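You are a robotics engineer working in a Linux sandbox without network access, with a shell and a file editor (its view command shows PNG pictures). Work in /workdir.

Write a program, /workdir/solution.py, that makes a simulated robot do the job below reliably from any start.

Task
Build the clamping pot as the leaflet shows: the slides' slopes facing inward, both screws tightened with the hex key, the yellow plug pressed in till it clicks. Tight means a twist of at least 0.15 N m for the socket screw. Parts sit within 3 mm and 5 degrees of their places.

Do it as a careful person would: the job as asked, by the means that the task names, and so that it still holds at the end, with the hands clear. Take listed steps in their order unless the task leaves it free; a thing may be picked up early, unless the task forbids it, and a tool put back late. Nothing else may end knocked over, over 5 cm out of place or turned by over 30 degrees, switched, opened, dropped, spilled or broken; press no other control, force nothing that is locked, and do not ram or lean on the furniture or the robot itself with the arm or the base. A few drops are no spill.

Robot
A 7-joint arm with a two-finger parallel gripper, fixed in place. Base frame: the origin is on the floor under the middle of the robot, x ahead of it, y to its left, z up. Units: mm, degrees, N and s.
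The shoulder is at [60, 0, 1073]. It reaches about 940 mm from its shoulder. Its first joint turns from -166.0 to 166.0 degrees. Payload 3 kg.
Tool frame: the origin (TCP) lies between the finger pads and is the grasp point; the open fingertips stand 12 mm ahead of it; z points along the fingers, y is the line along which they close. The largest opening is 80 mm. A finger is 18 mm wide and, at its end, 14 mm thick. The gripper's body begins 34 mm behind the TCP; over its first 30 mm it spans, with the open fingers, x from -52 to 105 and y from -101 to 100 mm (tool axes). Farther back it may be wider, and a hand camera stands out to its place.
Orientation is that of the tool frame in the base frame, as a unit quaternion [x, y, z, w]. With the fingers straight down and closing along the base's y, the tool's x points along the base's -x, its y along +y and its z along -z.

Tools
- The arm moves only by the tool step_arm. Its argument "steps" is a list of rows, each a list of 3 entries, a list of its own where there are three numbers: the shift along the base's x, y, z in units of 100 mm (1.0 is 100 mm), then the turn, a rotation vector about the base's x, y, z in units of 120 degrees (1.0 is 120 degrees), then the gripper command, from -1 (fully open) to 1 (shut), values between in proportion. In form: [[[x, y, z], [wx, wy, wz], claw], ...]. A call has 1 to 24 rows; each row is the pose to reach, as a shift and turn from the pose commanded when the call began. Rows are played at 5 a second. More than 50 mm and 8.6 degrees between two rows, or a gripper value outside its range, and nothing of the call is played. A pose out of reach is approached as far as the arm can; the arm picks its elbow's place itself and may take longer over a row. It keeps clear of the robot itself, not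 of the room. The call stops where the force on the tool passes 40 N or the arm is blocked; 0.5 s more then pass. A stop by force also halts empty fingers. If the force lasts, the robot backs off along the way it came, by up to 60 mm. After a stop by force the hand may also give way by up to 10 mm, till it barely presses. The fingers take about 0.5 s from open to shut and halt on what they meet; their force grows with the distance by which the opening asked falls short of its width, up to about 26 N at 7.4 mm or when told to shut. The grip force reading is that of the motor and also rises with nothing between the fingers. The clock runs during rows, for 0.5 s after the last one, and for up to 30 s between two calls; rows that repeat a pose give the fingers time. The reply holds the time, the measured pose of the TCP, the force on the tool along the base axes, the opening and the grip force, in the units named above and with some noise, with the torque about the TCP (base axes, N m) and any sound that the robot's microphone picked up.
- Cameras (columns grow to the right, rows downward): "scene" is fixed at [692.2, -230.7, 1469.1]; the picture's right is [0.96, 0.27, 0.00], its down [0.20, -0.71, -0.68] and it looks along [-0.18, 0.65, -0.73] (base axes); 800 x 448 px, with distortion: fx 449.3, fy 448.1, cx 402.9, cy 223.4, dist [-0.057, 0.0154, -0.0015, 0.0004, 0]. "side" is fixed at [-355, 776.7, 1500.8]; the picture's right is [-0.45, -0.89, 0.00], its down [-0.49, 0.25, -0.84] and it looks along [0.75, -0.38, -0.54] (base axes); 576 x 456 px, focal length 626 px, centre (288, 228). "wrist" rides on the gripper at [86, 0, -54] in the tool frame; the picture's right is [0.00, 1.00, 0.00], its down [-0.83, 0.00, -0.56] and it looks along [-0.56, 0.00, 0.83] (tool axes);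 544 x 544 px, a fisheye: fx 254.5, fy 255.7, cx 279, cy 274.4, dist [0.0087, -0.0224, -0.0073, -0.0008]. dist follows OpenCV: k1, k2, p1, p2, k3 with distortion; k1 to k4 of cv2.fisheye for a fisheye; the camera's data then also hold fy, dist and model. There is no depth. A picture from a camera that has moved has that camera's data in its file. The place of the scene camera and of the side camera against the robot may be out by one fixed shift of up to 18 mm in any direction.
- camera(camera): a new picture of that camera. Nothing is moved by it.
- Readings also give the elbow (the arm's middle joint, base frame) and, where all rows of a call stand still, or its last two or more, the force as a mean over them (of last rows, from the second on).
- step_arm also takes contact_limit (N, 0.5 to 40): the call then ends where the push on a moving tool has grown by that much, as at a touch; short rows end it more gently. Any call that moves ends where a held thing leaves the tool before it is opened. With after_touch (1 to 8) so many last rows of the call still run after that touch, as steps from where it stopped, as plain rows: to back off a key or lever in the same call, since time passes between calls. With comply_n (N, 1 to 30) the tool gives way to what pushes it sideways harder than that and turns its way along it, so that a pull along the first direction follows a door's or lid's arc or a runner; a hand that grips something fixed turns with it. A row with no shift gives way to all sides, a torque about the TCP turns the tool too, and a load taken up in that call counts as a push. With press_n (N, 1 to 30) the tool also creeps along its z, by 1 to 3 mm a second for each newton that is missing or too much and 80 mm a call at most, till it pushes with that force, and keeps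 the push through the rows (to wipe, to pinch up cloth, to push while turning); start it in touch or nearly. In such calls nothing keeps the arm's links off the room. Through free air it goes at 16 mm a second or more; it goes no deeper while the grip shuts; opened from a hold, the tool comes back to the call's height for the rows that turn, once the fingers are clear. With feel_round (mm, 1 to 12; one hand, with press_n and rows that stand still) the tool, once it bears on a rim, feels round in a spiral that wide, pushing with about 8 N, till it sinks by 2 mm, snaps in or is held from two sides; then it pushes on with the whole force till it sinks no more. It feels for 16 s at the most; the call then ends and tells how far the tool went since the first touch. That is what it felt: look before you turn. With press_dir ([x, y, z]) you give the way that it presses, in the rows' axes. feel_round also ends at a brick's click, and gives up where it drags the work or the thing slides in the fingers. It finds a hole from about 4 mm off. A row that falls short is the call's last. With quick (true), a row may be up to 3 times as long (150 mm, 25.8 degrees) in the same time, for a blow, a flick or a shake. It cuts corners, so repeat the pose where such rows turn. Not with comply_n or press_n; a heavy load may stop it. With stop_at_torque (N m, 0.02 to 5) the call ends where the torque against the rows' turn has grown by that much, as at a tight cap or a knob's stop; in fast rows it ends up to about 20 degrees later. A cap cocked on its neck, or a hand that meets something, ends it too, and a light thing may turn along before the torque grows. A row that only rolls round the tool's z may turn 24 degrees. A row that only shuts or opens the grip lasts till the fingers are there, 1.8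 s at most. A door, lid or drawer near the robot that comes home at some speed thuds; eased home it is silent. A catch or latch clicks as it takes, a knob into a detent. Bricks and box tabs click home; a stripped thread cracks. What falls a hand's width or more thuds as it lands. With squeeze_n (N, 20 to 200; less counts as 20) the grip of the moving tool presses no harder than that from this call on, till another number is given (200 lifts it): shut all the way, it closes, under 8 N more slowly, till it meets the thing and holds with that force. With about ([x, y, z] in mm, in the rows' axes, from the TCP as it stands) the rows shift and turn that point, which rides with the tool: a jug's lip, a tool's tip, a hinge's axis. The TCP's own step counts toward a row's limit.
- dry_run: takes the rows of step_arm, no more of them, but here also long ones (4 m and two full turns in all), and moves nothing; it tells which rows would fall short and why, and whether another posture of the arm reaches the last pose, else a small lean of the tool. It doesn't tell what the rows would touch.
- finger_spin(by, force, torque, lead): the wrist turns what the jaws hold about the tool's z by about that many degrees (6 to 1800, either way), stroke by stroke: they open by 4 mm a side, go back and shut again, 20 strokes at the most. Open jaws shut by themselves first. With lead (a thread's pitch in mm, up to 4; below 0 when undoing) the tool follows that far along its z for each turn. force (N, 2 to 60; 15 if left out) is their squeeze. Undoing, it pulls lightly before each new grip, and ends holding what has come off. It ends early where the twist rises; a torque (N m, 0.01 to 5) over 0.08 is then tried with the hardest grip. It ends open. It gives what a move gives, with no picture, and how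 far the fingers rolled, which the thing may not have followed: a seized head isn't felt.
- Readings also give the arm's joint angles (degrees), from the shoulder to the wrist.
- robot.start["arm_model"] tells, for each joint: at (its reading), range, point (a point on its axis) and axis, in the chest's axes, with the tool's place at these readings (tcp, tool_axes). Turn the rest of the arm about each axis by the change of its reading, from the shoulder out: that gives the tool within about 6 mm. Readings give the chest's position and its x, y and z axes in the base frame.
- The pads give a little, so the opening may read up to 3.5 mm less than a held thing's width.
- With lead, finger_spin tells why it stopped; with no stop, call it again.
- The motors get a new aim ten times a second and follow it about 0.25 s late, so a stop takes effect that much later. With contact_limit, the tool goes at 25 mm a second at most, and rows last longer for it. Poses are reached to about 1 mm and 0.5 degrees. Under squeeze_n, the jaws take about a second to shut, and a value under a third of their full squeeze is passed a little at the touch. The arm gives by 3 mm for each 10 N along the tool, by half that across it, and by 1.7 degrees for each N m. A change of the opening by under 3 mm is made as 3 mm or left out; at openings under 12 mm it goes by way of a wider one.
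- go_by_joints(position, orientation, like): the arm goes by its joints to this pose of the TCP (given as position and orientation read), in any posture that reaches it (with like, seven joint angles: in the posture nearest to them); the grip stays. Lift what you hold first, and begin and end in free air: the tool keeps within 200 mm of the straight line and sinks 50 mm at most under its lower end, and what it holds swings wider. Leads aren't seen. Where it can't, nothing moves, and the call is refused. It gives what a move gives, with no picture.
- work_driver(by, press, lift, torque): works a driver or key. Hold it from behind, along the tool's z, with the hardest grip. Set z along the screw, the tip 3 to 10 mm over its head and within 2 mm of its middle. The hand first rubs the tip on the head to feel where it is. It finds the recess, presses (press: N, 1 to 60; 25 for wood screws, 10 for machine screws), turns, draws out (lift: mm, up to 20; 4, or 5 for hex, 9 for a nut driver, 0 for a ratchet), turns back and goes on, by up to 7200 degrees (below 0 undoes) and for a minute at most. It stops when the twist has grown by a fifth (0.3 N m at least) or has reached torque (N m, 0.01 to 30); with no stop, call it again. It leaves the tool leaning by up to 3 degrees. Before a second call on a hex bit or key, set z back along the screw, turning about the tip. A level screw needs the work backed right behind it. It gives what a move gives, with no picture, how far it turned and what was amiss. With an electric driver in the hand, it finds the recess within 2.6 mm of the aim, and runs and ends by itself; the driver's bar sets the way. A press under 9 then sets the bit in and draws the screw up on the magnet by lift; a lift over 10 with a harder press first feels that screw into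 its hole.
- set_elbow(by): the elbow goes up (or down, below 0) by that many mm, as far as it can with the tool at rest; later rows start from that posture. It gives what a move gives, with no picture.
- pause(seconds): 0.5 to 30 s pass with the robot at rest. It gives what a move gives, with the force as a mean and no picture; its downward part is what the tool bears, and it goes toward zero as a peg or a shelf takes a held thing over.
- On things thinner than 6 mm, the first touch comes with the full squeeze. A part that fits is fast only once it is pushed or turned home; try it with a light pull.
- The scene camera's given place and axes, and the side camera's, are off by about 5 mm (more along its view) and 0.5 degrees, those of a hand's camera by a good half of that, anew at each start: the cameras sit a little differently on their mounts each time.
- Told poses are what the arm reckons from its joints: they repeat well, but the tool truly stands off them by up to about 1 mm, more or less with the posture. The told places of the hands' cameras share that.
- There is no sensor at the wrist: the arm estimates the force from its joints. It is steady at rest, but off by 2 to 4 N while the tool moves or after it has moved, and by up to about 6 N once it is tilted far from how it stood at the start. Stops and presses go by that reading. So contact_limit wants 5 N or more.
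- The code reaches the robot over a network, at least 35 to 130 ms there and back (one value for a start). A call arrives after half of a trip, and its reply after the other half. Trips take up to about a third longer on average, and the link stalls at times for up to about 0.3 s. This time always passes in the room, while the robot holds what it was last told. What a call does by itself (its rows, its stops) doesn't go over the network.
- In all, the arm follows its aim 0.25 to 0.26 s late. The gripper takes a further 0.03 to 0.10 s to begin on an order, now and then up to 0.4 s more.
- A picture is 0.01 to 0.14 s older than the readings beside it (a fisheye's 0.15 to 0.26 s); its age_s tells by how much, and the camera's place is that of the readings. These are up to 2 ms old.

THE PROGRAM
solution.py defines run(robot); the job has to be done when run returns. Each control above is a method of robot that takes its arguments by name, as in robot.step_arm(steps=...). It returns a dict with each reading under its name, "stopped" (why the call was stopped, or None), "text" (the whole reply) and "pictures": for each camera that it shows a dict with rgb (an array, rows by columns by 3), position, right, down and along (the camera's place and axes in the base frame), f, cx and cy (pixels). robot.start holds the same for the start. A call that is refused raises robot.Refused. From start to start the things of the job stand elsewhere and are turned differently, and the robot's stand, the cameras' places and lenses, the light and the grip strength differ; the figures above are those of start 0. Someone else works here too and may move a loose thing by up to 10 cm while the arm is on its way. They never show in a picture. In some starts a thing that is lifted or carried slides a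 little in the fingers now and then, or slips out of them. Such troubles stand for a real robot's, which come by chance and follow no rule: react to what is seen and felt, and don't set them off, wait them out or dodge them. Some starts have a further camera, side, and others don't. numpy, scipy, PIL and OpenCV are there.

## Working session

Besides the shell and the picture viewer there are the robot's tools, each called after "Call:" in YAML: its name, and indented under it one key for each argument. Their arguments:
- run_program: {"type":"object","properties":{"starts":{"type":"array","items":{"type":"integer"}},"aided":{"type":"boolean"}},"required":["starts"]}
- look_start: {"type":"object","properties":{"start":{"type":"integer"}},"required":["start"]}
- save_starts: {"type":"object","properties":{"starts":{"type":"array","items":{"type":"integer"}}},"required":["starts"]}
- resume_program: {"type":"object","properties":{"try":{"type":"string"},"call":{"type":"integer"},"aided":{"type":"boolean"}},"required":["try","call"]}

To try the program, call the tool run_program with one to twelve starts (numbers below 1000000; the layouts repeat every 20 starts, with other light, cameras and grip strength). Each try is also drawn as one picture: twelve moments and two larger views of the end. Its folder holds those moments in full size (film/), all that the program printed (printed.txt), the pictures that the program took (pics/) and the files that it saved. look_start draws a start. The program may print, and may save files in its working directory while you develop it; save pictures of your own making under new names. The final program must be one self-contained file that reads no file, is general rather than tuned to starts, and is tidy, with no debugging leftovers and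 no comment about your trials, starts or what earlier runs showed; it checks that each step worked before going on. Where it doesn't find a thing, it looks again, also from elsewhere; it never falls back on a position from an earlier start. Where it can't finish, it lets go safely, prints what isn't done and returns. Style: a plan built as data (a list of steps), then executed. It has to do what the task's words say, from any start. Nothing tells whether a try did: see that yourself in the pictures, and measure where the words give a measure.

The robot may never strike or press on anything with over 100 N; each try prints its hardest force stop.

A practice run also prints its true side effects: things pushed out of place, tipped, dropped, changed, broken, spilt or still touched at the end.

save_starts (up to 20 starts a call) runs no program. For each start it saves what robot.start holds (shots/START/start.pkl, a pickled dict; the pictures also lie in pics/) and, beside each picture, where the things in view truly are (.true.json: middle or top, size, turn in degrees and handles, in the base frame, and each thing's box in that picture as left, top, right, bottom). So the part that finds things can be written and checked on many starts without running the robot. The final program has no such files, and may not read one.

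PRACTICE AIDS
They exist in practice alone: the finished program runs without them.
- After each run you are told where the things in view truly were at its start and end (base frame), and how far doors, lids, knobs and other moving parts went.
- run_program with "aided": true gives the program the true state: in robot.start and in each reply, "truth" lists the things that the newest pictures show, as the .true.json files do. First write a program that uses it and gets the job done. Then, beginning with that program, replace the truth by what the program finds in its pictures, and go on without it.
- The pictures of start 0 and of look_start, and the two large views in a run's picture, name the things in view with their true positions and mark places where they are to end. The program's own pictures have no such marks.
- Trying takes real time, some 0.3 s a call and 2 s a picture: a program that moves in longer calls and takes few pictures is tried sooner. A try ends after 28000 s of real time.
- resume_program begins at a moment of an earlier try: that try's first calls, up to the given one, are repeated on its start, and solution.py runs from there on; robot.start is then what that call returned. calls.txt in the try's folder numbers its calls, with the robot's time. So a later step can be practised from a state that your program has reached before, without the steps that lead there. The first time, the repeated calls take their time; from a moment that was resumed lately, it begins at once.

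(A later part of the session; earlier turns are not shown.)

```bash
cd /workdir; ls; wc -l src/*.py *.py
```

```text
__pycache__
cam.py
crops.py
det.py
dev.py
dims.py
evalclose.py
evaldet.py
exp.py
fit0.py
kits.pkl
lib.py
m2.py
m6.pkl
mont.py
pics
runs
shots
show.py
solution.py
src
start0
state14.pkl
t1.py
truth.py
truths.json
vw.py
  240 src/10_geometry.py
  170 src/20_shapes.py
  246 src/30_vision.py
   97 src/40_arm.py
  257 src/50_find.py
   61 src/60_reach.py
  118 src/70_job.py
   31 cam.py
   10 crops.py
    7 det.py
   32 dev.py
   17 dims.py
   20 evalclose.py
   26 evaldet.py
   43 exp.py
   54 fit0.py
   39 lib.py
   12 m2.py
   11 mont.py
    5 show.py
   18 solution.py
   11 t1.py
   16 truth.py
    4 vw.py
 1545 total
```

```bash
cd /workdir; cat src/10_geometry.py src/20_shapes.py
```

```text
"""Builds the clamping pot: finds the kit, fits its parts in the leaflet's order and checks each one.

Lengths are in mm and angles in degrees. A pose is a 4 x 4 matrix in the robot's base frame.
"""
import copy
import functools
import itertools
import re
from dataclasses import dataclass, field

import cv2
import numpy as np
from scipy import ndimage
from scipy.spatial import ConvexHull
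from scipy.spatial.transform import Rotation

# ---------------------------------------------------------------- geometry

X, Y, Z = np.eye(3)


def unit(v):
    return v / (np.linalg.norm(v, axis=-1, keepdims=True) + 1e-12)


def wrap(angle, period=360.0):
    return (angle + period / 2) % period - period / 2


def heading(v):
    return np.degrees(np.arctan2(v[1], v[0]))


def level(angle):
    """The level unit vector with this heading."""
    return np.array([np.cos(np.radians(angle)), np.sin(np.radians(angle)), 0.0])


def angle_between(a, b):
    return np.degrees(np.arccos(np.clip(unit(a) @ unit(b), -1, 1)))


def turn(vector):
    """The rotation matrix of a rotation vector."""
    return cv2.Rodrigues(np.radians(np.asarray(vector, float)))[0]


def turn_of(matrix):
    return Rotation.from_matrix(matrix[:3, :3]).as_rotvec(degrees=True)


def swing(a, b):
    """The shortest rotation that takes direction a to direction b."""
    axis = np.cross(a, b)
    if np.linalg.norm(axis) < 1e-9:
        axis = np.cross(a, X if abs(unit(a)[0]) < 0.9 else Y)
    return turn(unit(axis) * angle_between(a, b))


def pose_of(position=(0, 0, 0), rotation=None):
    pose = np.eye(4)
    pose[:3, 3] = position
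    if rotation is not None:
        pose[:3, :3] = rotation
    return pose


def upright(position, yaw=0.0):
    return pose_of(position, turn(Z * yaw))


def inverse(pose):
    return pose_of(-pose[:3, :3].T @ pose[:3, 3], pose[:3, :3].T)


def carry(pose, points):
    return np.asarray(points, float) @ pose[:3, :3].T + pose[:3, 3]


def shifted(pose, shift):
    return pose_of(pose[:3, 3] + shift, pose[:3, :3])


def nudged(pose, change):
    """The pose after a shift (change[:3]) and a turn about its own origin (change[3:])."""
    return pose_of(pose[:3, 3] + change[:3], turn(change[3:]) @ pose[:3, :3])


def change_between(start, end):
    return np.r_[end[:3, 3] - start[:3, 3], turn_of(end[:3, :3] @ start[:3, :3].T)]


def ring(radius, count, centre=(0, 0, 0)):
    angles = (np.arange(count) + 0.5) * 2 * np.pi / count
    return np.c_[np.cos(angles), np.sin(angles), 0 * angles] * radius + centre


def box(xs, ys, zs):
    return np.array(list(itertools.product(xs, ys, zs)), float)


def drum(radius, low, high, chamfer=0.0):
    rims = {(radius - chamfer, low), (radius, low + chamfer), (radius, high - chamfer), (radius - chamfer, high)}
    return np.vstack([ring(r, 16 if radius < 10 else 32, Z * z) for r, z in sorted(rims)])


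def along(a, b, step):
    count = max(1, int(round(np.linalg.norm(b - a) / step)))
    return a + (b - a) * ((np.arange(count) + 0.5) / count)[:, None]


class Solid:
    """A convex body."""

    def __init__(self, corners):
        hull = ConvexHull(corners)
        self.corners = hull.points[hull.vertices]
        self.triangles = hull.points[hull.simplices]
        self.planes, face = np.unique(hull.equations.round(5), axis=0, return_inverse=True)
        self.middle = (self.corners.min(0) + self.corners.max(0)) / 2
        self.radius = np.linalg.norm(self.corners - self.middle, axis=1).max()
        self.ridges = [(*hull.points[np.delete(hull.simplices[i], k)], (face.flat[i], face.flat[j]))
                       for (i, k), j in np.ndenumerate(hull.neighbors)
                       if i < j and hull.equations[i, :3] @ hull.equations[j, :3] < 0.9999]

    def gaps(self, points):
        """How far each point lies outside each face."""
        return points @ self.planes[:, :3].T + self.planes[:, 3]

    def hides(self, points, eye, margin):
        """Whether the body, grown by margin, stands between each point and the eye."""
        hidden = np.zeros(len(points), bool)
        beside = np.linalg.norm(self.middle - eye) ** 2 - (unit(points - eye) @ (self.middle - eye)) ** 2
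        near = beside < (self.radius + 2 * abs(margin)) ** 2
        if near.any():
            start = self.gaps(points[near]) - margin
            rate = self.gaps(eye) - margin - start + 1e-12
            crossing = -start / rate
            enters = np.where(rate < 0, crossing, 0).max(1, initial=0)
            hidden[near] = enters < np.where(rate > 0, crossing, 1).min(1, initial=1)
        return hidden

    def tops(self, pose, points):
        """The height of the body's top over each of the points, which lie at height 0; 0 where it is not there."""
        gaps, rate = self.gaps(carry(inverse(pose), points)), self.planes[:, :3] @ pose[2, :3] + 1e-9
        top = (-gaps[..., rate > 0] / rate[rate > 0]).min(-1)
        return top * (top >= (-gaps[..., rate < 0] / rate[rate < 0]).max(-1))

    def skin(self, step):
        """Points all over the surface, no more than about step apart."""
        points = []
        for a, b, c in self.triangles:
            count = int(max(np.linalg.norm(side) for side in (a - b, b - c, c - a)) / step * 1.5) + 1
            u, v = np.array([(i, j) for i in range(count + 1) for j in range(count + 1 - i)]).T[:, :, None] / count
            points.append(a + u * (b - a) + v * (c - a))
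        points = np.vstack([self.corners, *points])
        first = np.unique((points / step).round(), axis=0, return_index=True)[1]
        return np.vstack([self.corners, points[first]])


class Shape:
    """A rigid thing in its own axes: convex bodies, and the edges that a camera can see on it."""

    def __init__(self, step=2.0):
        self.step = step
        self.solids, self.outlines = [], []
        self.points, self.tangents = np.zeros((2, 0, 3))

    @property
    def corners(self):
        return np.vstack([solid.corners for solid in self.solids])

    def body(self, corners):
        self.solids.append(Solid(corners))
        return self

    def outlined(self, corners):
        """A body whose outline shows, wherever it is seen from."""
        solid = self.body(corners).solids[-1]
        samples = [(point, unit(b - a), faces) for a, b, faces in solid.ridges for point in along(a, b, self.step)]
        self.outlines.append((solid, *map(np.array, zip(*samples))))
        return self

    def line(self, a, b):
        a, b = np.array(a, float), np.array(b, float)
        points = along(a, b, self.step)
        return self.edge(points, np.tile(unit(b - a), (len(points), 1)))

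    def circle(self, radius, centre):
        points = ring(radius, max(16, int(2 * np.pi * radius / self.step)))
        return self.edge(points + centre, unit(np.cross(Z, points)))

    def edge(self, points, tangents):
        self.points, self.tangents = np.vstack([self.points, points]), np.vstack([self.tangents, tangents])
        return self

    def hides(self, pose, points, eye, margin):
        back = inverse(pose)
        points, eye = carry(back, points), carry(back, eye)
        return np.any([solid.hides(points, eye, margin) for solid in self.solids], axis=0)

    def edges_from(self, eye, outline_only=False):
        """Points and tangents of the edges that show from the eye. An outline runs with the body on its left."""
        points, tangents = ([], []) if outline_only else ([self.points], [self.tangents])
        for solid, spots, ways, faces in self.outlines:
            facing = solid.gaps(eye)[faces] > 0
            spots, ways = (array[facing[:, 0] != facing[:, 1]] for array in (spots, ways))
            points.append(spots)
            tangents.append(ways * np.sign((np.cross(spots - eye, ways) * (spots - solid.middle)).sum(1))[:, None])
        points, tangents = np.vstack(points), np.vstack(tangents)
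        shown = ~self.hides(np.eye(4), points, eye, -0.12)
        if outline_only:
            shown &= ~self.hides(np.eye(4), points + 60 * unit(points - eye), eye, -0.4)
        return points[shown], tangents[shown]


class Room:
    """Things that the hand has to keep clear of."""

    def __init__(self, things):
        self.bodies = [(carry(thing.pose, solid.corners), solid.planes[:, :3] @ thing.pose[:3, :3].T, thing.pose[:3, :3].T)
                       for thing in things for solid in thing.shape.solids]
        self.low, self.high = (np.array([end(body[0], 0) for body in self.bodies]) for end in (np.min, np.max))

    def clearance(self, shape, pose, sweep, enough):
        """The least gap, up to enough, between the things and a shape that is shifted from its pose by sweep."""
        for solid in shape.solids:
            corners = carry(pose, solid.corners)
            corners = np.vstack([corners, corners + sweep])
            apart = np.maximum(self.low - corners.max(0), corners.min(0) - self.high).max(1)
            for index in np.flatnonzero(apart < enough):
                others, normals, axes = self.bodies[index]
                edges = np.vstack([axes, pose[:3, :3].T, sweep])
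                across = unit(np.cross(edges[:, None], edges[3:]).reshape(-1, 3))
                ways = np.vstack([normals, solid.planes[:, :3] @ pose[:3, :3].T, across]).T
                ours, theirs = corners @ ways, others @ ways
                enough = min(enough, np.maximum(ours.min(0) - theirs.max(0), theirs.min(0) - ours.max(0)).max())
                if enough <= 0:
                    return 0.0
        return enough


# ---------------------------------------------------------------- the things and their sizes

BENCH_GUESS = 740.0          # the height at which the first look for the kit is aimed
HOUSING_HEIGHT, TRAY_HEIGHT, MAT_HEIGHT = 44.5, 24.0, 12.0
HOLE = 32.5                  # the dowel and screw holes lie at (+-HOLE, +-HOLE)
DOWEL_HOLES = [(HOLE, HOLE), (-HOLE, -HOLE)]
SCREW_HOLES = [(HOLE, -HOLE), (-HOLE, HOLE)]
COVER_DISC, COVER_HEIGHT = 17.5, 31.5
TRAY_HOLES = [(-52, -69), (-12, -69), (-52, -112.5), (-12, -112.5)]
PLUG_POCKET, KEY_HOLDER = (48, -112), (48, -58)
OWN_SPACE = 205.0            # farther than this beyond the middle of the mat, the bench belongs to another job
LEAFLET_UP = turn(X * -30) @ Z
LEAFLET_PICTURES = [(-94.6, 34.5, 52), (105.7, 26, 52)]      # the middles of the two blue covers in its lowest row


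def housing_shape():
    """Its origin is the middle of its top face."""
    shape = Shape(2.5).body(drum(65, -HOUSING_HEIGHT, 0)).circle(65, (0, 0, 0))
    shape.body(box((-85, 85), (-75, 75), (-HOUSING_HEIGHT, 12 - HOUSING_HEIGHT)))
    for quarter in range(4):
        arm = turn(Z * 90 * quarter)
        for a, b in (((17, 8.2), (58, 8.2)), ((17, -8.2), (58, -8.2)), ((59.45, -7), (59.45, 7))):
            shape.line(arm @ (*a, 0), arm @ (*b, 0))
    for hole in DOWEL_HOLES:
        shape.circle(7.5, (*hole, 0))
    return shape


def slab_shape(width, length, height):
    """Its origin is the middle of its top face."""
    shape = Shape(6).body(box((-width / 2, width / 2), (-length / 2, length / 2), (-height, 0)))
    for side in (-0.5, 0.5):
        shape.line((side * width, 7 - length / 2, 0), (side * width, length / 2 - 7, 0))
        shape.line((7 - width / 2, side * length, 0), (width / 2 - 7, side * length, 0))
    return shape


def tray_shape():
    shape = slab_shape(160, 280, TRAY_HEIGHT).body(drum(8, 0, 24) + (*KEY_HOLDER, 0))
    for hole in TRAY_HOLES:
        shape.circle(4.5, (*hole, 0))
    return shape


def leaflet_shape():
    """Its origin is the middle of its foot, and it leans back toward y."""
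    face = np.array([X * x + LEAFLET_UP * up for x in (-212, 212) for up in (0, 308)])
    shape = Shape(8).body(np.vstack([face, face[1::2] * (1, 1, 0)]))
    for a, b in ((0, 1), (0, 2), (2, 3)):
        shape.line(face[a], face[b])
    return shape


def cover_shape():
    """Its origin is the middle of its underside."""
    shape = Shape(2.5).outlined(drum(65, 0, COVER_DISC)).outlined(drum(27, COVER_DISC, COVER_HEIGHT))
    for hole in DOWEL_HOLES:
        shape.circle(7.5, (*hole, COVER_DISC)).circle(4.2, (*hole, COVER_DISC))
    for hole in SCREW_HOLES:
        shape.circle(4.5, (*hole, COVER_DISC))
    return shape.circle(15.25, (0, 0, COVER_HEIGHT)).circle(27, (0, 0, COVER_HEIGHT))


def slide_shape():
    """Its origin is the middle of its box, and its slope looks along -x."""
    profile = ((11, -8), (11, 8), (-1, 8), (-11, -2), (-11, -8))
    shape = Shape(1.5).outlined([(x, y, z) for x, z in profile for y in (-8, 8)])
    for a, b, _ in shape.solids[0].ridges:
        shape.line(a, b)
    return shape


def key_shape():
    """Its origin is its tip, and its handle lies along x."""
    handle = [box((-x, x), (-y, y), (97 - z, 97 + z)) for x, y, z in ((38, 5, 5), (34, 9, 6), (34, 6, 9))]
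    return Shape(2.0).outlined(np.vstack(handle)).outlined(drum(6.5, 76, 89))


@functools.lru_cache(maxsize=None)
def hand_shape(opening):
    """The two fingers and the hand's body, in the tool's axes."""
    shape = Shape()
    for side in (1, -1):
        def at(xs, ys, zs):
            return box(xs, side * (opening / 2 + np.array(ys)), zs)
        shape.body(at((-9, 9), (0, 14), (-6, 12)))
        shape.body(np.vstack([at((-9, 9), (8, 14), (-6,)), at((-10.5, 10.5), (14, 26.5), (-22,)),
                              at((-10.5, 10.5), (3, 26.5), (-34,))]))
    return shape.body(np.vstack([box((-21, 21), (-102, 102), (-100, -34)), box((-30, 30), (-35, 35), (-100,))]))


def bulk_shape():
    """The hand's body, its box, its camera and the flange, in the tool's axes."""
    camera = [(x, y, z) for x, z in ((97, -46), (111, -66), (89, -82), (74, -61)) for y in (-16, 16)]
    shape = Shape().body(box((-21, 21), (-102, 102), (-100, -34))).body(box((-52, -21), (-22, 22), (-100, -49)))
    return shape.body(np.vstack([camera, box((21,), (-16, 16), (-110, -62))])).body(drum(56, -265, -100))


def wrist_shape():
    """What stands out behind the flange, with x toward the shoulder."""
    return Shape().body([(*(r * level(a))[:2], z) for r, z in ((110, -155), (150, -210), (110, -265)) for a in range(-90, 91, 30)])


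BULK, WRIST = bulk_shape(), wrist_shape()
HOUSING, TRAY, MAT = housing_shape(), tray_shape(), slab_shape(130, 205, MAT_HEIGHT)
LEAFLET, COVER, SLIDE, KEY = leaflet_shape(), cover_shape(), slide_shape(), key_shape()
BUSH = Shape(1.5).outlined(drum(14.7, 0, 30, 1.0)).circle(10.2, (0, 0, 30))
SPRING = Shape(1.5).outlined(drum(8, -10.2, 10.2, 1.0))
PIN = Shape(1.0).outlined(drum(4, 0, 30, 1.4))
SCREW = Shape(1.0).outlined(drum(4, 0, 26, 1.0)).outlined(drum(6.5, 25, 33, 0.5))
PLUG = Shape(2.0).outlined(drum(15, 0, 9, 1.0)).outlined(drum(19.3, 8.5, 19, 1.2))
KEY_SHAFT = Shape(1.5).outlined(drum(3.2, 0, 76, 0.5))


@dataclass(eq=False)
class Kind:
    name: str
    shape: Shape
    colour: str = None
    count: int = 1
    rests: list = ()        # the ways it can lie: which of its directions points down, and after what turn it looks the same
    nests: list = ()        # its poses in the tray's holes
    crisp: bool = True      # whether it has sharp edges to fit, or only a coloured outline
    greens: list = ()       # points of it that are green

    def __post_init__(self):
        corners = self.shape.corners
        self.middle = (corners.min(0) + corners.max(0)) / 2
        self.radius = np.linalg.norm(corners - self.middle, axis=1).max()
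        self.grain = np.degrees(4 / self.radius)        # the least turn that is worth telling apart

    def resting(self, down, place=(0, 0, 0), yaw=0.0):
        """Its pose when it lies with that direction down and its middle over the place."""
        rotation = turn(Z * yaw) @ swing(np.array(down, float), -Z)
        lowest = (self.shape.corners @ rotation[2]).min()
        return pose_of(place - (rotation @ self.middle) * (1, 1, 0) - Z * lowest, rotation)


@dataclass(eq=False)
class Thing:
    kind: Kind
    pose: np.ndarray
    score: float = 1.0      # how well it matched the pictures

    @property
    def shape(self):
        return self.kind.shape

    @property
    def middle(self):
        return carry(self.pose, self.kind.middle)


STANDING = ((0, 0, -1), 0)
KINDS = {kind.name: kind for kind in (
    Kind("bench", Shape().body(box((-2000, 2000), (-2000, 2000), (-30, 0)))),
    Kind("other job", Shape().body(box((0, 600), (-400, 400), (0, 90)))),
    Kind("housing", HOUSING), Kind("tray", TRAY, "cream"), Kind("mat", MAT, "dark"), Kind("leaflet", LEAFLET),
    Kind("cover", COVER, "blue", 1, [((0, 0, -1), 180)],
         greens=np.vstack([ring(6, 12, (*hole, COVER_DISC)) for hole in DOWEL_HOLES])),
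    Kind("key", KEY, "orange", 1, [], [upright((*KEY_HOLDER, -18), yaw) for yaw in range(0, 180, 15)], crisp=False),
    Kind("plug", PLUG, "yellow", 1, [STANDING], [upright((*PLUG_POCKET, -7))], crisp=False),
    Kind("bush", BUSH, "black", 1, [STANDING, (X, 180)]),
    Kind("slide", SLIDE, "yellow", 4, [(down, 360) for down in (-Z, Y, -Y, X, Z, Z - X)]),
    Kind("spring", SPRING, "red", 4, [(X, 180), STANDING], crisp=False),
    Kind("screw", SCREW, "black", 2, [((1, 0, -0.14), 360), (Z, 0)], [upright((*hole, -18)) for hole in TRAY_HOLES[:2]]),
    Kind("pin", PIN, None, 2, [STANDING, (X, 180)], [upright((*hole, -18)) for hole in TRAY_HOLES[2:]]),
)}
```

```bash
cd /workdir; cat src/30_vision.py src/40_arm.py
```

```text
# ---------------------------------------------------------------- pictures

class View:
    """One picture with its camera. For the wrist camera, mount is the camera's pose in the tool's axes."""

    def __init__(self, picture, tool=None, opening=80.0, mount=None):
        self.image = picture["rgb"]
        self.focal = np.array([picture["f"], picture.get("fy", picture["f"])])
        self.centre = np.array([picture["cx"], picture["cy"]])
        self.fisheye = picture.get("model") == "fisheye"
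        self.dist = np.array(picture.get("dist", np.zeros(5)), float)
        axes = np.array([picture["right"], picture["down"], picture["along"]], float).T
        self.told = pose_of(picture["position"], Rotation.from_matrix(axes).as_matrix())
        self.tool, self.opening = tool, opening
        self.pose = self.told if mount is None else tool @ mount

    @property
    def eye(self):
        return self.pose[:3, 3]

    def from_pose(self, tool):
        """The view that the same camera would have with the tool at that pose."""
        view = copy.copy(self)
        view.tool, view.pose = tool, tool @ inverse(self.tool) @ self.pose
        return view

    def lens(self, points):
        """Pixels of points given in the camera's axes."""
        k = self.dist
        if self.fisheye:
            radius = np.hypot(points[..., 0], points[..., 1]) + 1e-9
            angle = np.minimum(np.arctan2(radius, points[..., 2]), 1.3)
            square = angle * angle
            bent = angle * (1 + square * (k[0] + square * (k[1] + square * (k[2] + square * k[3]))))
            return points[..., :2] * (bent / radius)[..., None] * self.focal + self.centre
        x, y = np.moveaxis(points[..., :2] / np.maximum(points[..., 2:], 1e-3), -1, 0)
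        r2 = x * x + y * y
        gain = 1 + np.polyval([k[4], k[1], k[0], 0], np.minimum(r2, 2))
        return np.stack([x * gain + 2 * k[2] * x * y + k[3] * (r2 + 2 * x * x),
                         y * gain + k[2] * (r2 + 2 * y * y) + 2 * k[3] * x * y], -1) * self.focal + self.centre

    def project(self, points):
        return self.lens((points - self.eye) @ self.pose[:3, :3])

    def within(self, pixels, border=8):
        size = np.array(self.image.shape[1::-1])
        inside = ((pixels > border) & (pixels < size - 1 - border)).all(-1)
        return inside & (np.linalg.norm(pixels - self.centre, axis=-1) < size[0] / 2 - border) if self.fisheye else inside

    def shows(self, points, things=(), margin=1.0):
        """Whether each point is in the picture and not behind the hand or one of the things."""
        shown = self.within(self.project(points))
        if self.tool is not None:
            back = inverse(self.tool)
            local, eye = carry(back, points), carry(back, self.eye)
            for solid in hand(self.opening).solids:
                shown &= ~solid.hides(local, eye, min(margin, 1.0))
        for thing in things:
            shown &= ~thing.shape.hides(thing.pose, points, self.eye, margin)
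        return shown

    def sample(self, image, points):
        return sample(image, self.project(points))

    @functools.lru_cache(maxsize=6)
    def smooth(self):
        return cv2.GaussianBlur(self.image.astype(np.float32), (0, 0), 0.7)

    @functools.lru_cache(maxsize=30)
    def mask(self, colour):
        """How much each pixel has of that colour, from 0 to 1. The picture's light grey parts count as white."""
        pixels = self.smooth()[::6, ::6].reshape(-1, 3)
        grey = pixels[(np.ptp(pixels, axis=1) < 0.2 * pixels.max(1)) & (pixels.min(1) > 25)]
        white = np.median(grey / grey.mean(1, keepdims=True), axis=0) * np.percentile(grey.mean(1), 65)
        return COLOURS[colour](*(plane / float(full) for plane, full in zip(cv2.split(self.smooth()), white)))


def ramp(value, low, high):
    return np.clip((value - low) / (high - low), 0, 1)


def against_ground(light):
    """The brightness as a share of what it would be without small dark things."""
    return (light + 0.03) / (cv2.morphologyEx(light, cv2.MORPH_CLOSE, np.ones((71, 71))) + 0.03)


COLOURS = {
    "yellow": lambda r, g, b: ramp((np.minimum(r, g) - b) / (g + 0.12), 0.24, 0.44) * ramp(g / (r + 0.01), 0.5, 0.6),
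    "red": lambda r, g, b: ramp((r - np.maximum(g, b)) / (r + 0.12), 0.25, 0.45) * ramp((g - b) / (r + 0.12), 0.2, 0.1),
    "orange": lambda r, g, b: ramp((r - g) / (r + 0.12), 0.3, 0.45) * ramp((g - b) / (r + 0.12), 0.06, 0.14),
    "blue": lambda r, g, b: ramp((b - r) / (b + 0.12), 0.2, 0.45) * ramp((b - g) / (b + 0.12), 0.05, 0.2),
    "green": lambda r, g, b: ramp((g - (r + b) / 2) / (g + 0.12), 0.05, 0.25) * ramp((g - r) / (g + 0.12), 0.02, 0.12),
    "cream": lambda r, g, b: ramp((r - b) / (r + 0.12), 0.05, 0.11) * ramp((r - b) / (r + 0.12), 0.45, 0.35),
    "dark": lambda r, g, b: ramp(np.maximum(np.maximum(r, g), b), 0.75, 0.55),
    "black": lambda r, g, b: ramp(against_ground(np.maximum(np.maximum(r, g), b)), 0.72, 0.18),
}


def hand(opening):
    return hand_shape(round(2 * opening) / 2)


def sample(image, pixels):
    """The image's values at any array of pixels."""
    flat = np.clip(pixels, -9, 9999).reshape(-1, 2).astype(np.float32)
    rows = np.pad(flat, ((0, 1024 - len(flat) % 1024), (0, 0))).reshape(-1, 1024, 2)
    values = cv2.remap(image, rows, None, cv2.INTER_LINEAR).reshape(-1, *image.shape[2:])
    return values[:len(flat)].reshape(*pixels.shape[:-1], *image.shape[2:])


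def grid(centre, reach, step):
    """A level square of points around centre, indexed [y, x]."""
    offsets = np.arange(-reach, reach + step / 2, step)
    xs, ys = np.meshgrid(offsets, offsets)
    return np.stack([xs, ys, 0 * xs], -1) + centre


def peaks(score, least, spacing):
    """Indices of the local maxima above least, the highest first."""
    found = []
    tops = np.argwhere((score == ndimage.maximum_filter(score, 3)) & (score > least))
    for index in sorted(tops, key=lambda i: -score[tuple(i)]):
        if all(np.hypot(*(index - other)) > spacing for other in found):
            found.append(index)
    return [tuple(index) for index in found]


# ---------------------------------------------------------------- fitting shapes to edges

@dataclass
class Edges:
    """Points of a shape's edges, and the lines in one picture on which they were found."""
    points: np.ndarray
    pixels: np.ndarray
    normals: np.ndarray
    weights: np.ndarray

    def misses(self, view, in_camera):
        """In pixels, for each of several poses in the camera's axes."""
        points = self.points @ in_camera[:, :3, :3].transpose(0, 2, 1) + in_camera[:, None, :3, 3]
        return ((view.lens(points) - self.pixels) * self.normals).sum(-1)

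    def slopes(self, view, in_camera, changed):
        """The misses, and how they grow toward each of the slightly changed poses."""
        misses = self.misses(view, np.array([in_camera, *changed]))
        return misses[0], (misses[1:] - misses[0]).T

    def trust(self, misses, window):
        return self.weights / (1 + (misses / max(0.5, window / 4)) ** 2) ** 2


def outline(view, shape, pose, things, outline_only):
    """The shape's edges that show in the view: their points, their pixels, and the ways along and across them."""
    points, tangents = shape.edges_from(carry(inverse(pose), view.eye), outline_only)
    shown = view.shows(carry(pose, points), things)
    points, tangents = points[shown], tangents[shown]
    pixels = view.project(carry(pose, points))
    forward = unit(view.project(carry(pose, points + 0.1 * tangents)) - pixels)
    return points, pixels, forward, forward[:, ::-1] * (-1, 1)


def find_edges(view, shape, pose, window, things=(), colour=None):
    """Looks up to window pixels to both sides of each edge of the shape for a step in the picture.

    With a colour, it looks along the outline for the place where that colour ends.
    """
    points, pixels, forward, normals = outline(view, shape, pose, things, colour is not None)
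    offsets = np.arange(-window - 1.5, window + 1.6, 0.5)
    lines = pixels[:, None] + offsets[:, None] * normals[:, None]
    image = view.smooth() if colour is None else view.mask(colour)
    profile = sample(image, np.array([lines + side * forward[:, None] for side in (-1, 0, 1)])).mean(0)
    rise = profile[:, 2:] - profile[:, :-2]
    if colour is None:
        grey = rise.mean(2, keepdims=True)
        steep = np.sqrt(grey[..., 0] ** 2 + 2 * ((rise - grey) ** 2).sum(2))
    else:
        steep = np.maximum(-25 * rise, 0)
    crest = (steep[:, 1:-1] >= steep[:, :-2]) & (steep[:, 1:-1] > steep[:, 2:])
    offsets = offsets[2:-2]
    best = np.argmax(crest * np.sqrt(steep[:, 1:-1]) * np.exp(-0.7 * (offsets / window) ** 2), axis=1)
    rows = np.arange(len(points))
    before, top, after = (steep[rows, best + i] for i in range(3))
    found = offsets[best] + 0.25 * (before - after) / np.minimum(before - 2 * top + after, -1e-6)
    weights = crest[rows, best] * ramp(top, 1.2, 5)
    return Edges(points, pixels + normals * np.clip(found, -99, 99)[:, None], normals, weights)


EDGE_NOISE = 0.7     # pixels
PROBES = 0.01 * np.eye(6)


def fit(shape, pose, views, spread, windows=(5, 3, 2, 1.5), things=(), axes=None, colour=None):
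    """Moves the shape onto the edges in the views. Returns its pose and the share of edges that agree.

    spread tells how far the pose may be out, along and about the given axes (the base's by default).
    """
    basis = np.kron(np.eye(2), np.eye(3) if axes is None else axes)
    stiffness = basis @ np.diag(1 / np.square(spread)) @ basis.T
    guess, agree = pose, np.zeros(1)
    corners = carry(pose, np.vstack([shape.corners, shape.points, *(spots[::3] for _, spots, _, _ in shape.outlines)]))
    hiders = [[thing for thing in things if thing.shape.hides(thing.pose, corners, view.eye, 4).any()] for view in views]
    for window in windows:
        found = [(view, find_edges(view, shape, pose, window, near, colour)) for view, near in zip(views, hiders)]
        for _ in range(3):
            matrix, pull, agree = stiffness.copy(), stiffness @ change_between(pose, guess), []
            changed = [nudged(pose, probe) for probe in PROBES]
            for view, edges in found:
                back = inverse(view.pose)
                misses, slopes = edges.slopes(view, back @ pose, [back @ other for other in changed])
                weighted = slopes.T * edges.trust(misses, window) / (0.01 * EDGE_NOISE ** 2)
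                matrix += weighted @ slopes / 0.01
                pull -= weighted @ misses
                agree.append(edges.weights * np.exp(-0.5 * (misses / 0.8) ** 2))
            pose = nudged(pose, np.linalg.solve(matrix, pull))
    agree = np.concatenate(agree)
    return pose, agree.sum() / max(len(agree), 12)


def calibrate(views, sightings, mount):
    """Finds the wrist camera's true mount together with the housing's pose, from views all round it.

    sightings holds the housing's pose as each view alone gives it. Every view may also be a little
    out by itself, as the arm's reckoning is.
    """
    housing = sightings[0]
    spread = np.r_[5, 5, 5, 0.5, 0.5, 0.5, 20, 20, 20, 0.02, 0.02, 20, np.tile([0.3] * 3 + [0.06] * 3, len(views))]
    state = np.zeros(len(spread))

    def in_camera(view, own):
        return inverse(nudged(view.tool @ nudged(mount, own[:6]), own[12:])) @ nudged(housing, own[6:12])

    found = [find_edges(view, HOUSING, sighting, 1.5) for view, sighting in zip(views, sightings)]
    for window in (200, 100, 20, 8, 4, 2, 2, 2):
        matrix, pull, agree = np.diag(1 / spread ** 2), -state / spread ** 2, []
        for i, (view, edges) in enumerate(zip(views, found)):
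            slot = np.r_[:12, 12 + 6 * i:18 + 6 * i]
            changed = [in_camera(view, state[slot] + probe) for probe in 0.01 * np.eye(18)]
            misses, slopes = edges.slopes(view, in_camera(view, state[slot]), changed)
            weighted = slopes.T * edges.trust(misses, window) / (0.01 * EDGE_NOISE ** 2)
            matrix[np.ix_(slot, slot)] += weighted @ slopes / 0.01
            pull[slot] -= weighted @ misses
            agree.append(np.mean(edges.weights * np.exp(-0.5 * (misses / 0.8) ** 2)))
        state += np.linalg.solve(matrix, pull)
    return nudged(mount, state[:6]), nudged(housing, state[6:12]), min(agree)


# ---------------------------------------------------------------- the arm

DOWN = np.diag([-1.0, 1.0, -1.0])
SHOULDER = np.array([60.0, 0.0, 1073.0])
GIVE = np.array([0.15, 0.15, 0.3])      # mm for each newton
YAW_RANGE = (-105.0, 195.0)      # of the tool, against the direction in which the arm points


def tool_turn(yaw, tilt=0.0, roll=0.0):
    """Fingers down, the camera looking along yaw. A positive tilt lifts the camera's side."""
    return turn(Z * yaw) @ turn(Y * tilt) @ turn(X * roll) @ DOWN


def lean_and_yaw(pose):
    """The tool's lean off the vertical (a rotation vector), and its yaw as the wrist joint has to count it."""
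    lean = swing(-Z, pose[:3, 2])
    bearing = heading(pose[:3, 3] - 210 * pose[:3, 2] - SHOULDER)
    yaw = heading((lean.T @ pose[:3, :3] @ DOWN)[:, 0])
    return turn_of(lean), bearing + 45 + wrap(yaw - bearing - 45), bearing


def strain(pose):
    """Roughly how far the pose lies beyond what the arm reaches with ease; below zero it is within."""
    _, yaw, bearing = lean_and_yaw(pose)
    wrist = pose[:3, 3] - 210 * pose[:3, 2] - SHOULDER
    ahead = wrist @ pose[:3, 2]
    stretch = np.hypot(np.sqrt(max(wrist @ wrist - ahead ** 2, 0)) - 88, ahead)
    return max(stretch - 708, 330 - stretch, YAW_RANGE[0] - yaw + bearing, yaw - bearing - YAW_RANGE[1])


def between(start, end, step=45.0):
    """Poses from start (left out) to end, turning the way round that the wrist allows."""
    (lean0, yaw0, _), (lean1, yaw1, _) = lean_and_yaw(start), lean_and_yaw(end)
    shift = end[:3, 3] - start[:3, 3]
    count = int(np.ceil(max(1e-3, np.linalg.norm(shift) / step, (np.linalg.norm(lean1 - lean0) + abs(yaw1 - yaw0)) / 8)))
    return [pose_of(start[:3, 3] + share * shift,
                    turn(lean0 + share * (lean1 - lean0)) @ tool_turn(yaw0 + share * (yaw1 - yaw0)))
            for share in np.arange(1, count + 1) / count]


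class Arm:
    """Drives the robot to absolute poses and keeps its last readings."""

    def __init__(self, robot):
        self.robot = robot
        self.read(robot.start)
        self.aim, self.adrift = self.pose, True
        self.claw = float(np.clip(1 - self.opening / 40, -1, 1))
        self.mount = inverse(self.pose) @ View(robot.start["pictures"]["wrist"]).told

    def read(self, reply):
        self.reply, self.text, self.stopped = reply, reply["text"], reply["stopped"]
        self.pose = pose_of(reply["position"], Rotation.from_quat(reply["orientation"]).as_matrix())
        self.opening, self.force = reply["gripper_width"], np.array(reply["force"], float)

    def rows(self, poses):
        changes = [change_between(self.aim, pose) for pose in poses]
        return [[(change[:3] / 100).tolist(), (change[3:] / 120).tolist(), self.claw] for change in changes]

    def play(self, poses, **options):
        """Goes through the poses. Returns whether it came to the last one without a stop."""
        for first in range(0, len(poses), 20):
            batch = poses[first:first + 20]
            self.read(self.robot.step_arm(steps=self.rows(batch), **options))
            if self.stopped or "out of reach" in self.text or "press_n" in options:
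                self.lose_aim()
                return False
            self.aim = batch[-1]
            at_rest = len(batch) > 1 and batch[-2] is batch[-1] and np.linalg.norm(self.force) < 5
            if at_rest and self.adrift and np.linalg.norm(self.pose[:3, 3] - self.aim[:3, 3]) > 0.8:
                self.aim = self.pose
            self.adrift &= not at_rest
        return True

    def lose_aim(self):
        """After a call that ends by itself, the aim is only known from where the tool is and how hard it presses."""
        self.aim, self.adrift = shifted(self.pose, -GIVE * self.force * (np.linalg.norm(self.force) > 4)), True

    def move(self, *poses, step=45.0, settle=1, **options):
        path = [self.aim]
        for pose in poses:
            path += between(path[-1], pose, step)
        return self.play(path[1:] + path[-1:] * settle, **options)

    def grip(self, opening, **options):
        self.claw = float(np.clip(1 - opening / 40, -1, 1))
        self.play([self.aim] * 2, **options)

    def look(self):
        return View(self.robot.camera(camera="wrist")["pictures"]["wrist"], self.pose, self.opening, self.mount)

    def pose_to_see(self, target, yaw, tilt, distance):
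        """The tool pose that has the target in the middle of the wrist picture."""
        rotation = tool_turn(yaw, tilt)
        return pose_of(target - rotation @ carry(self.mount, Z * distance), rotation)
```

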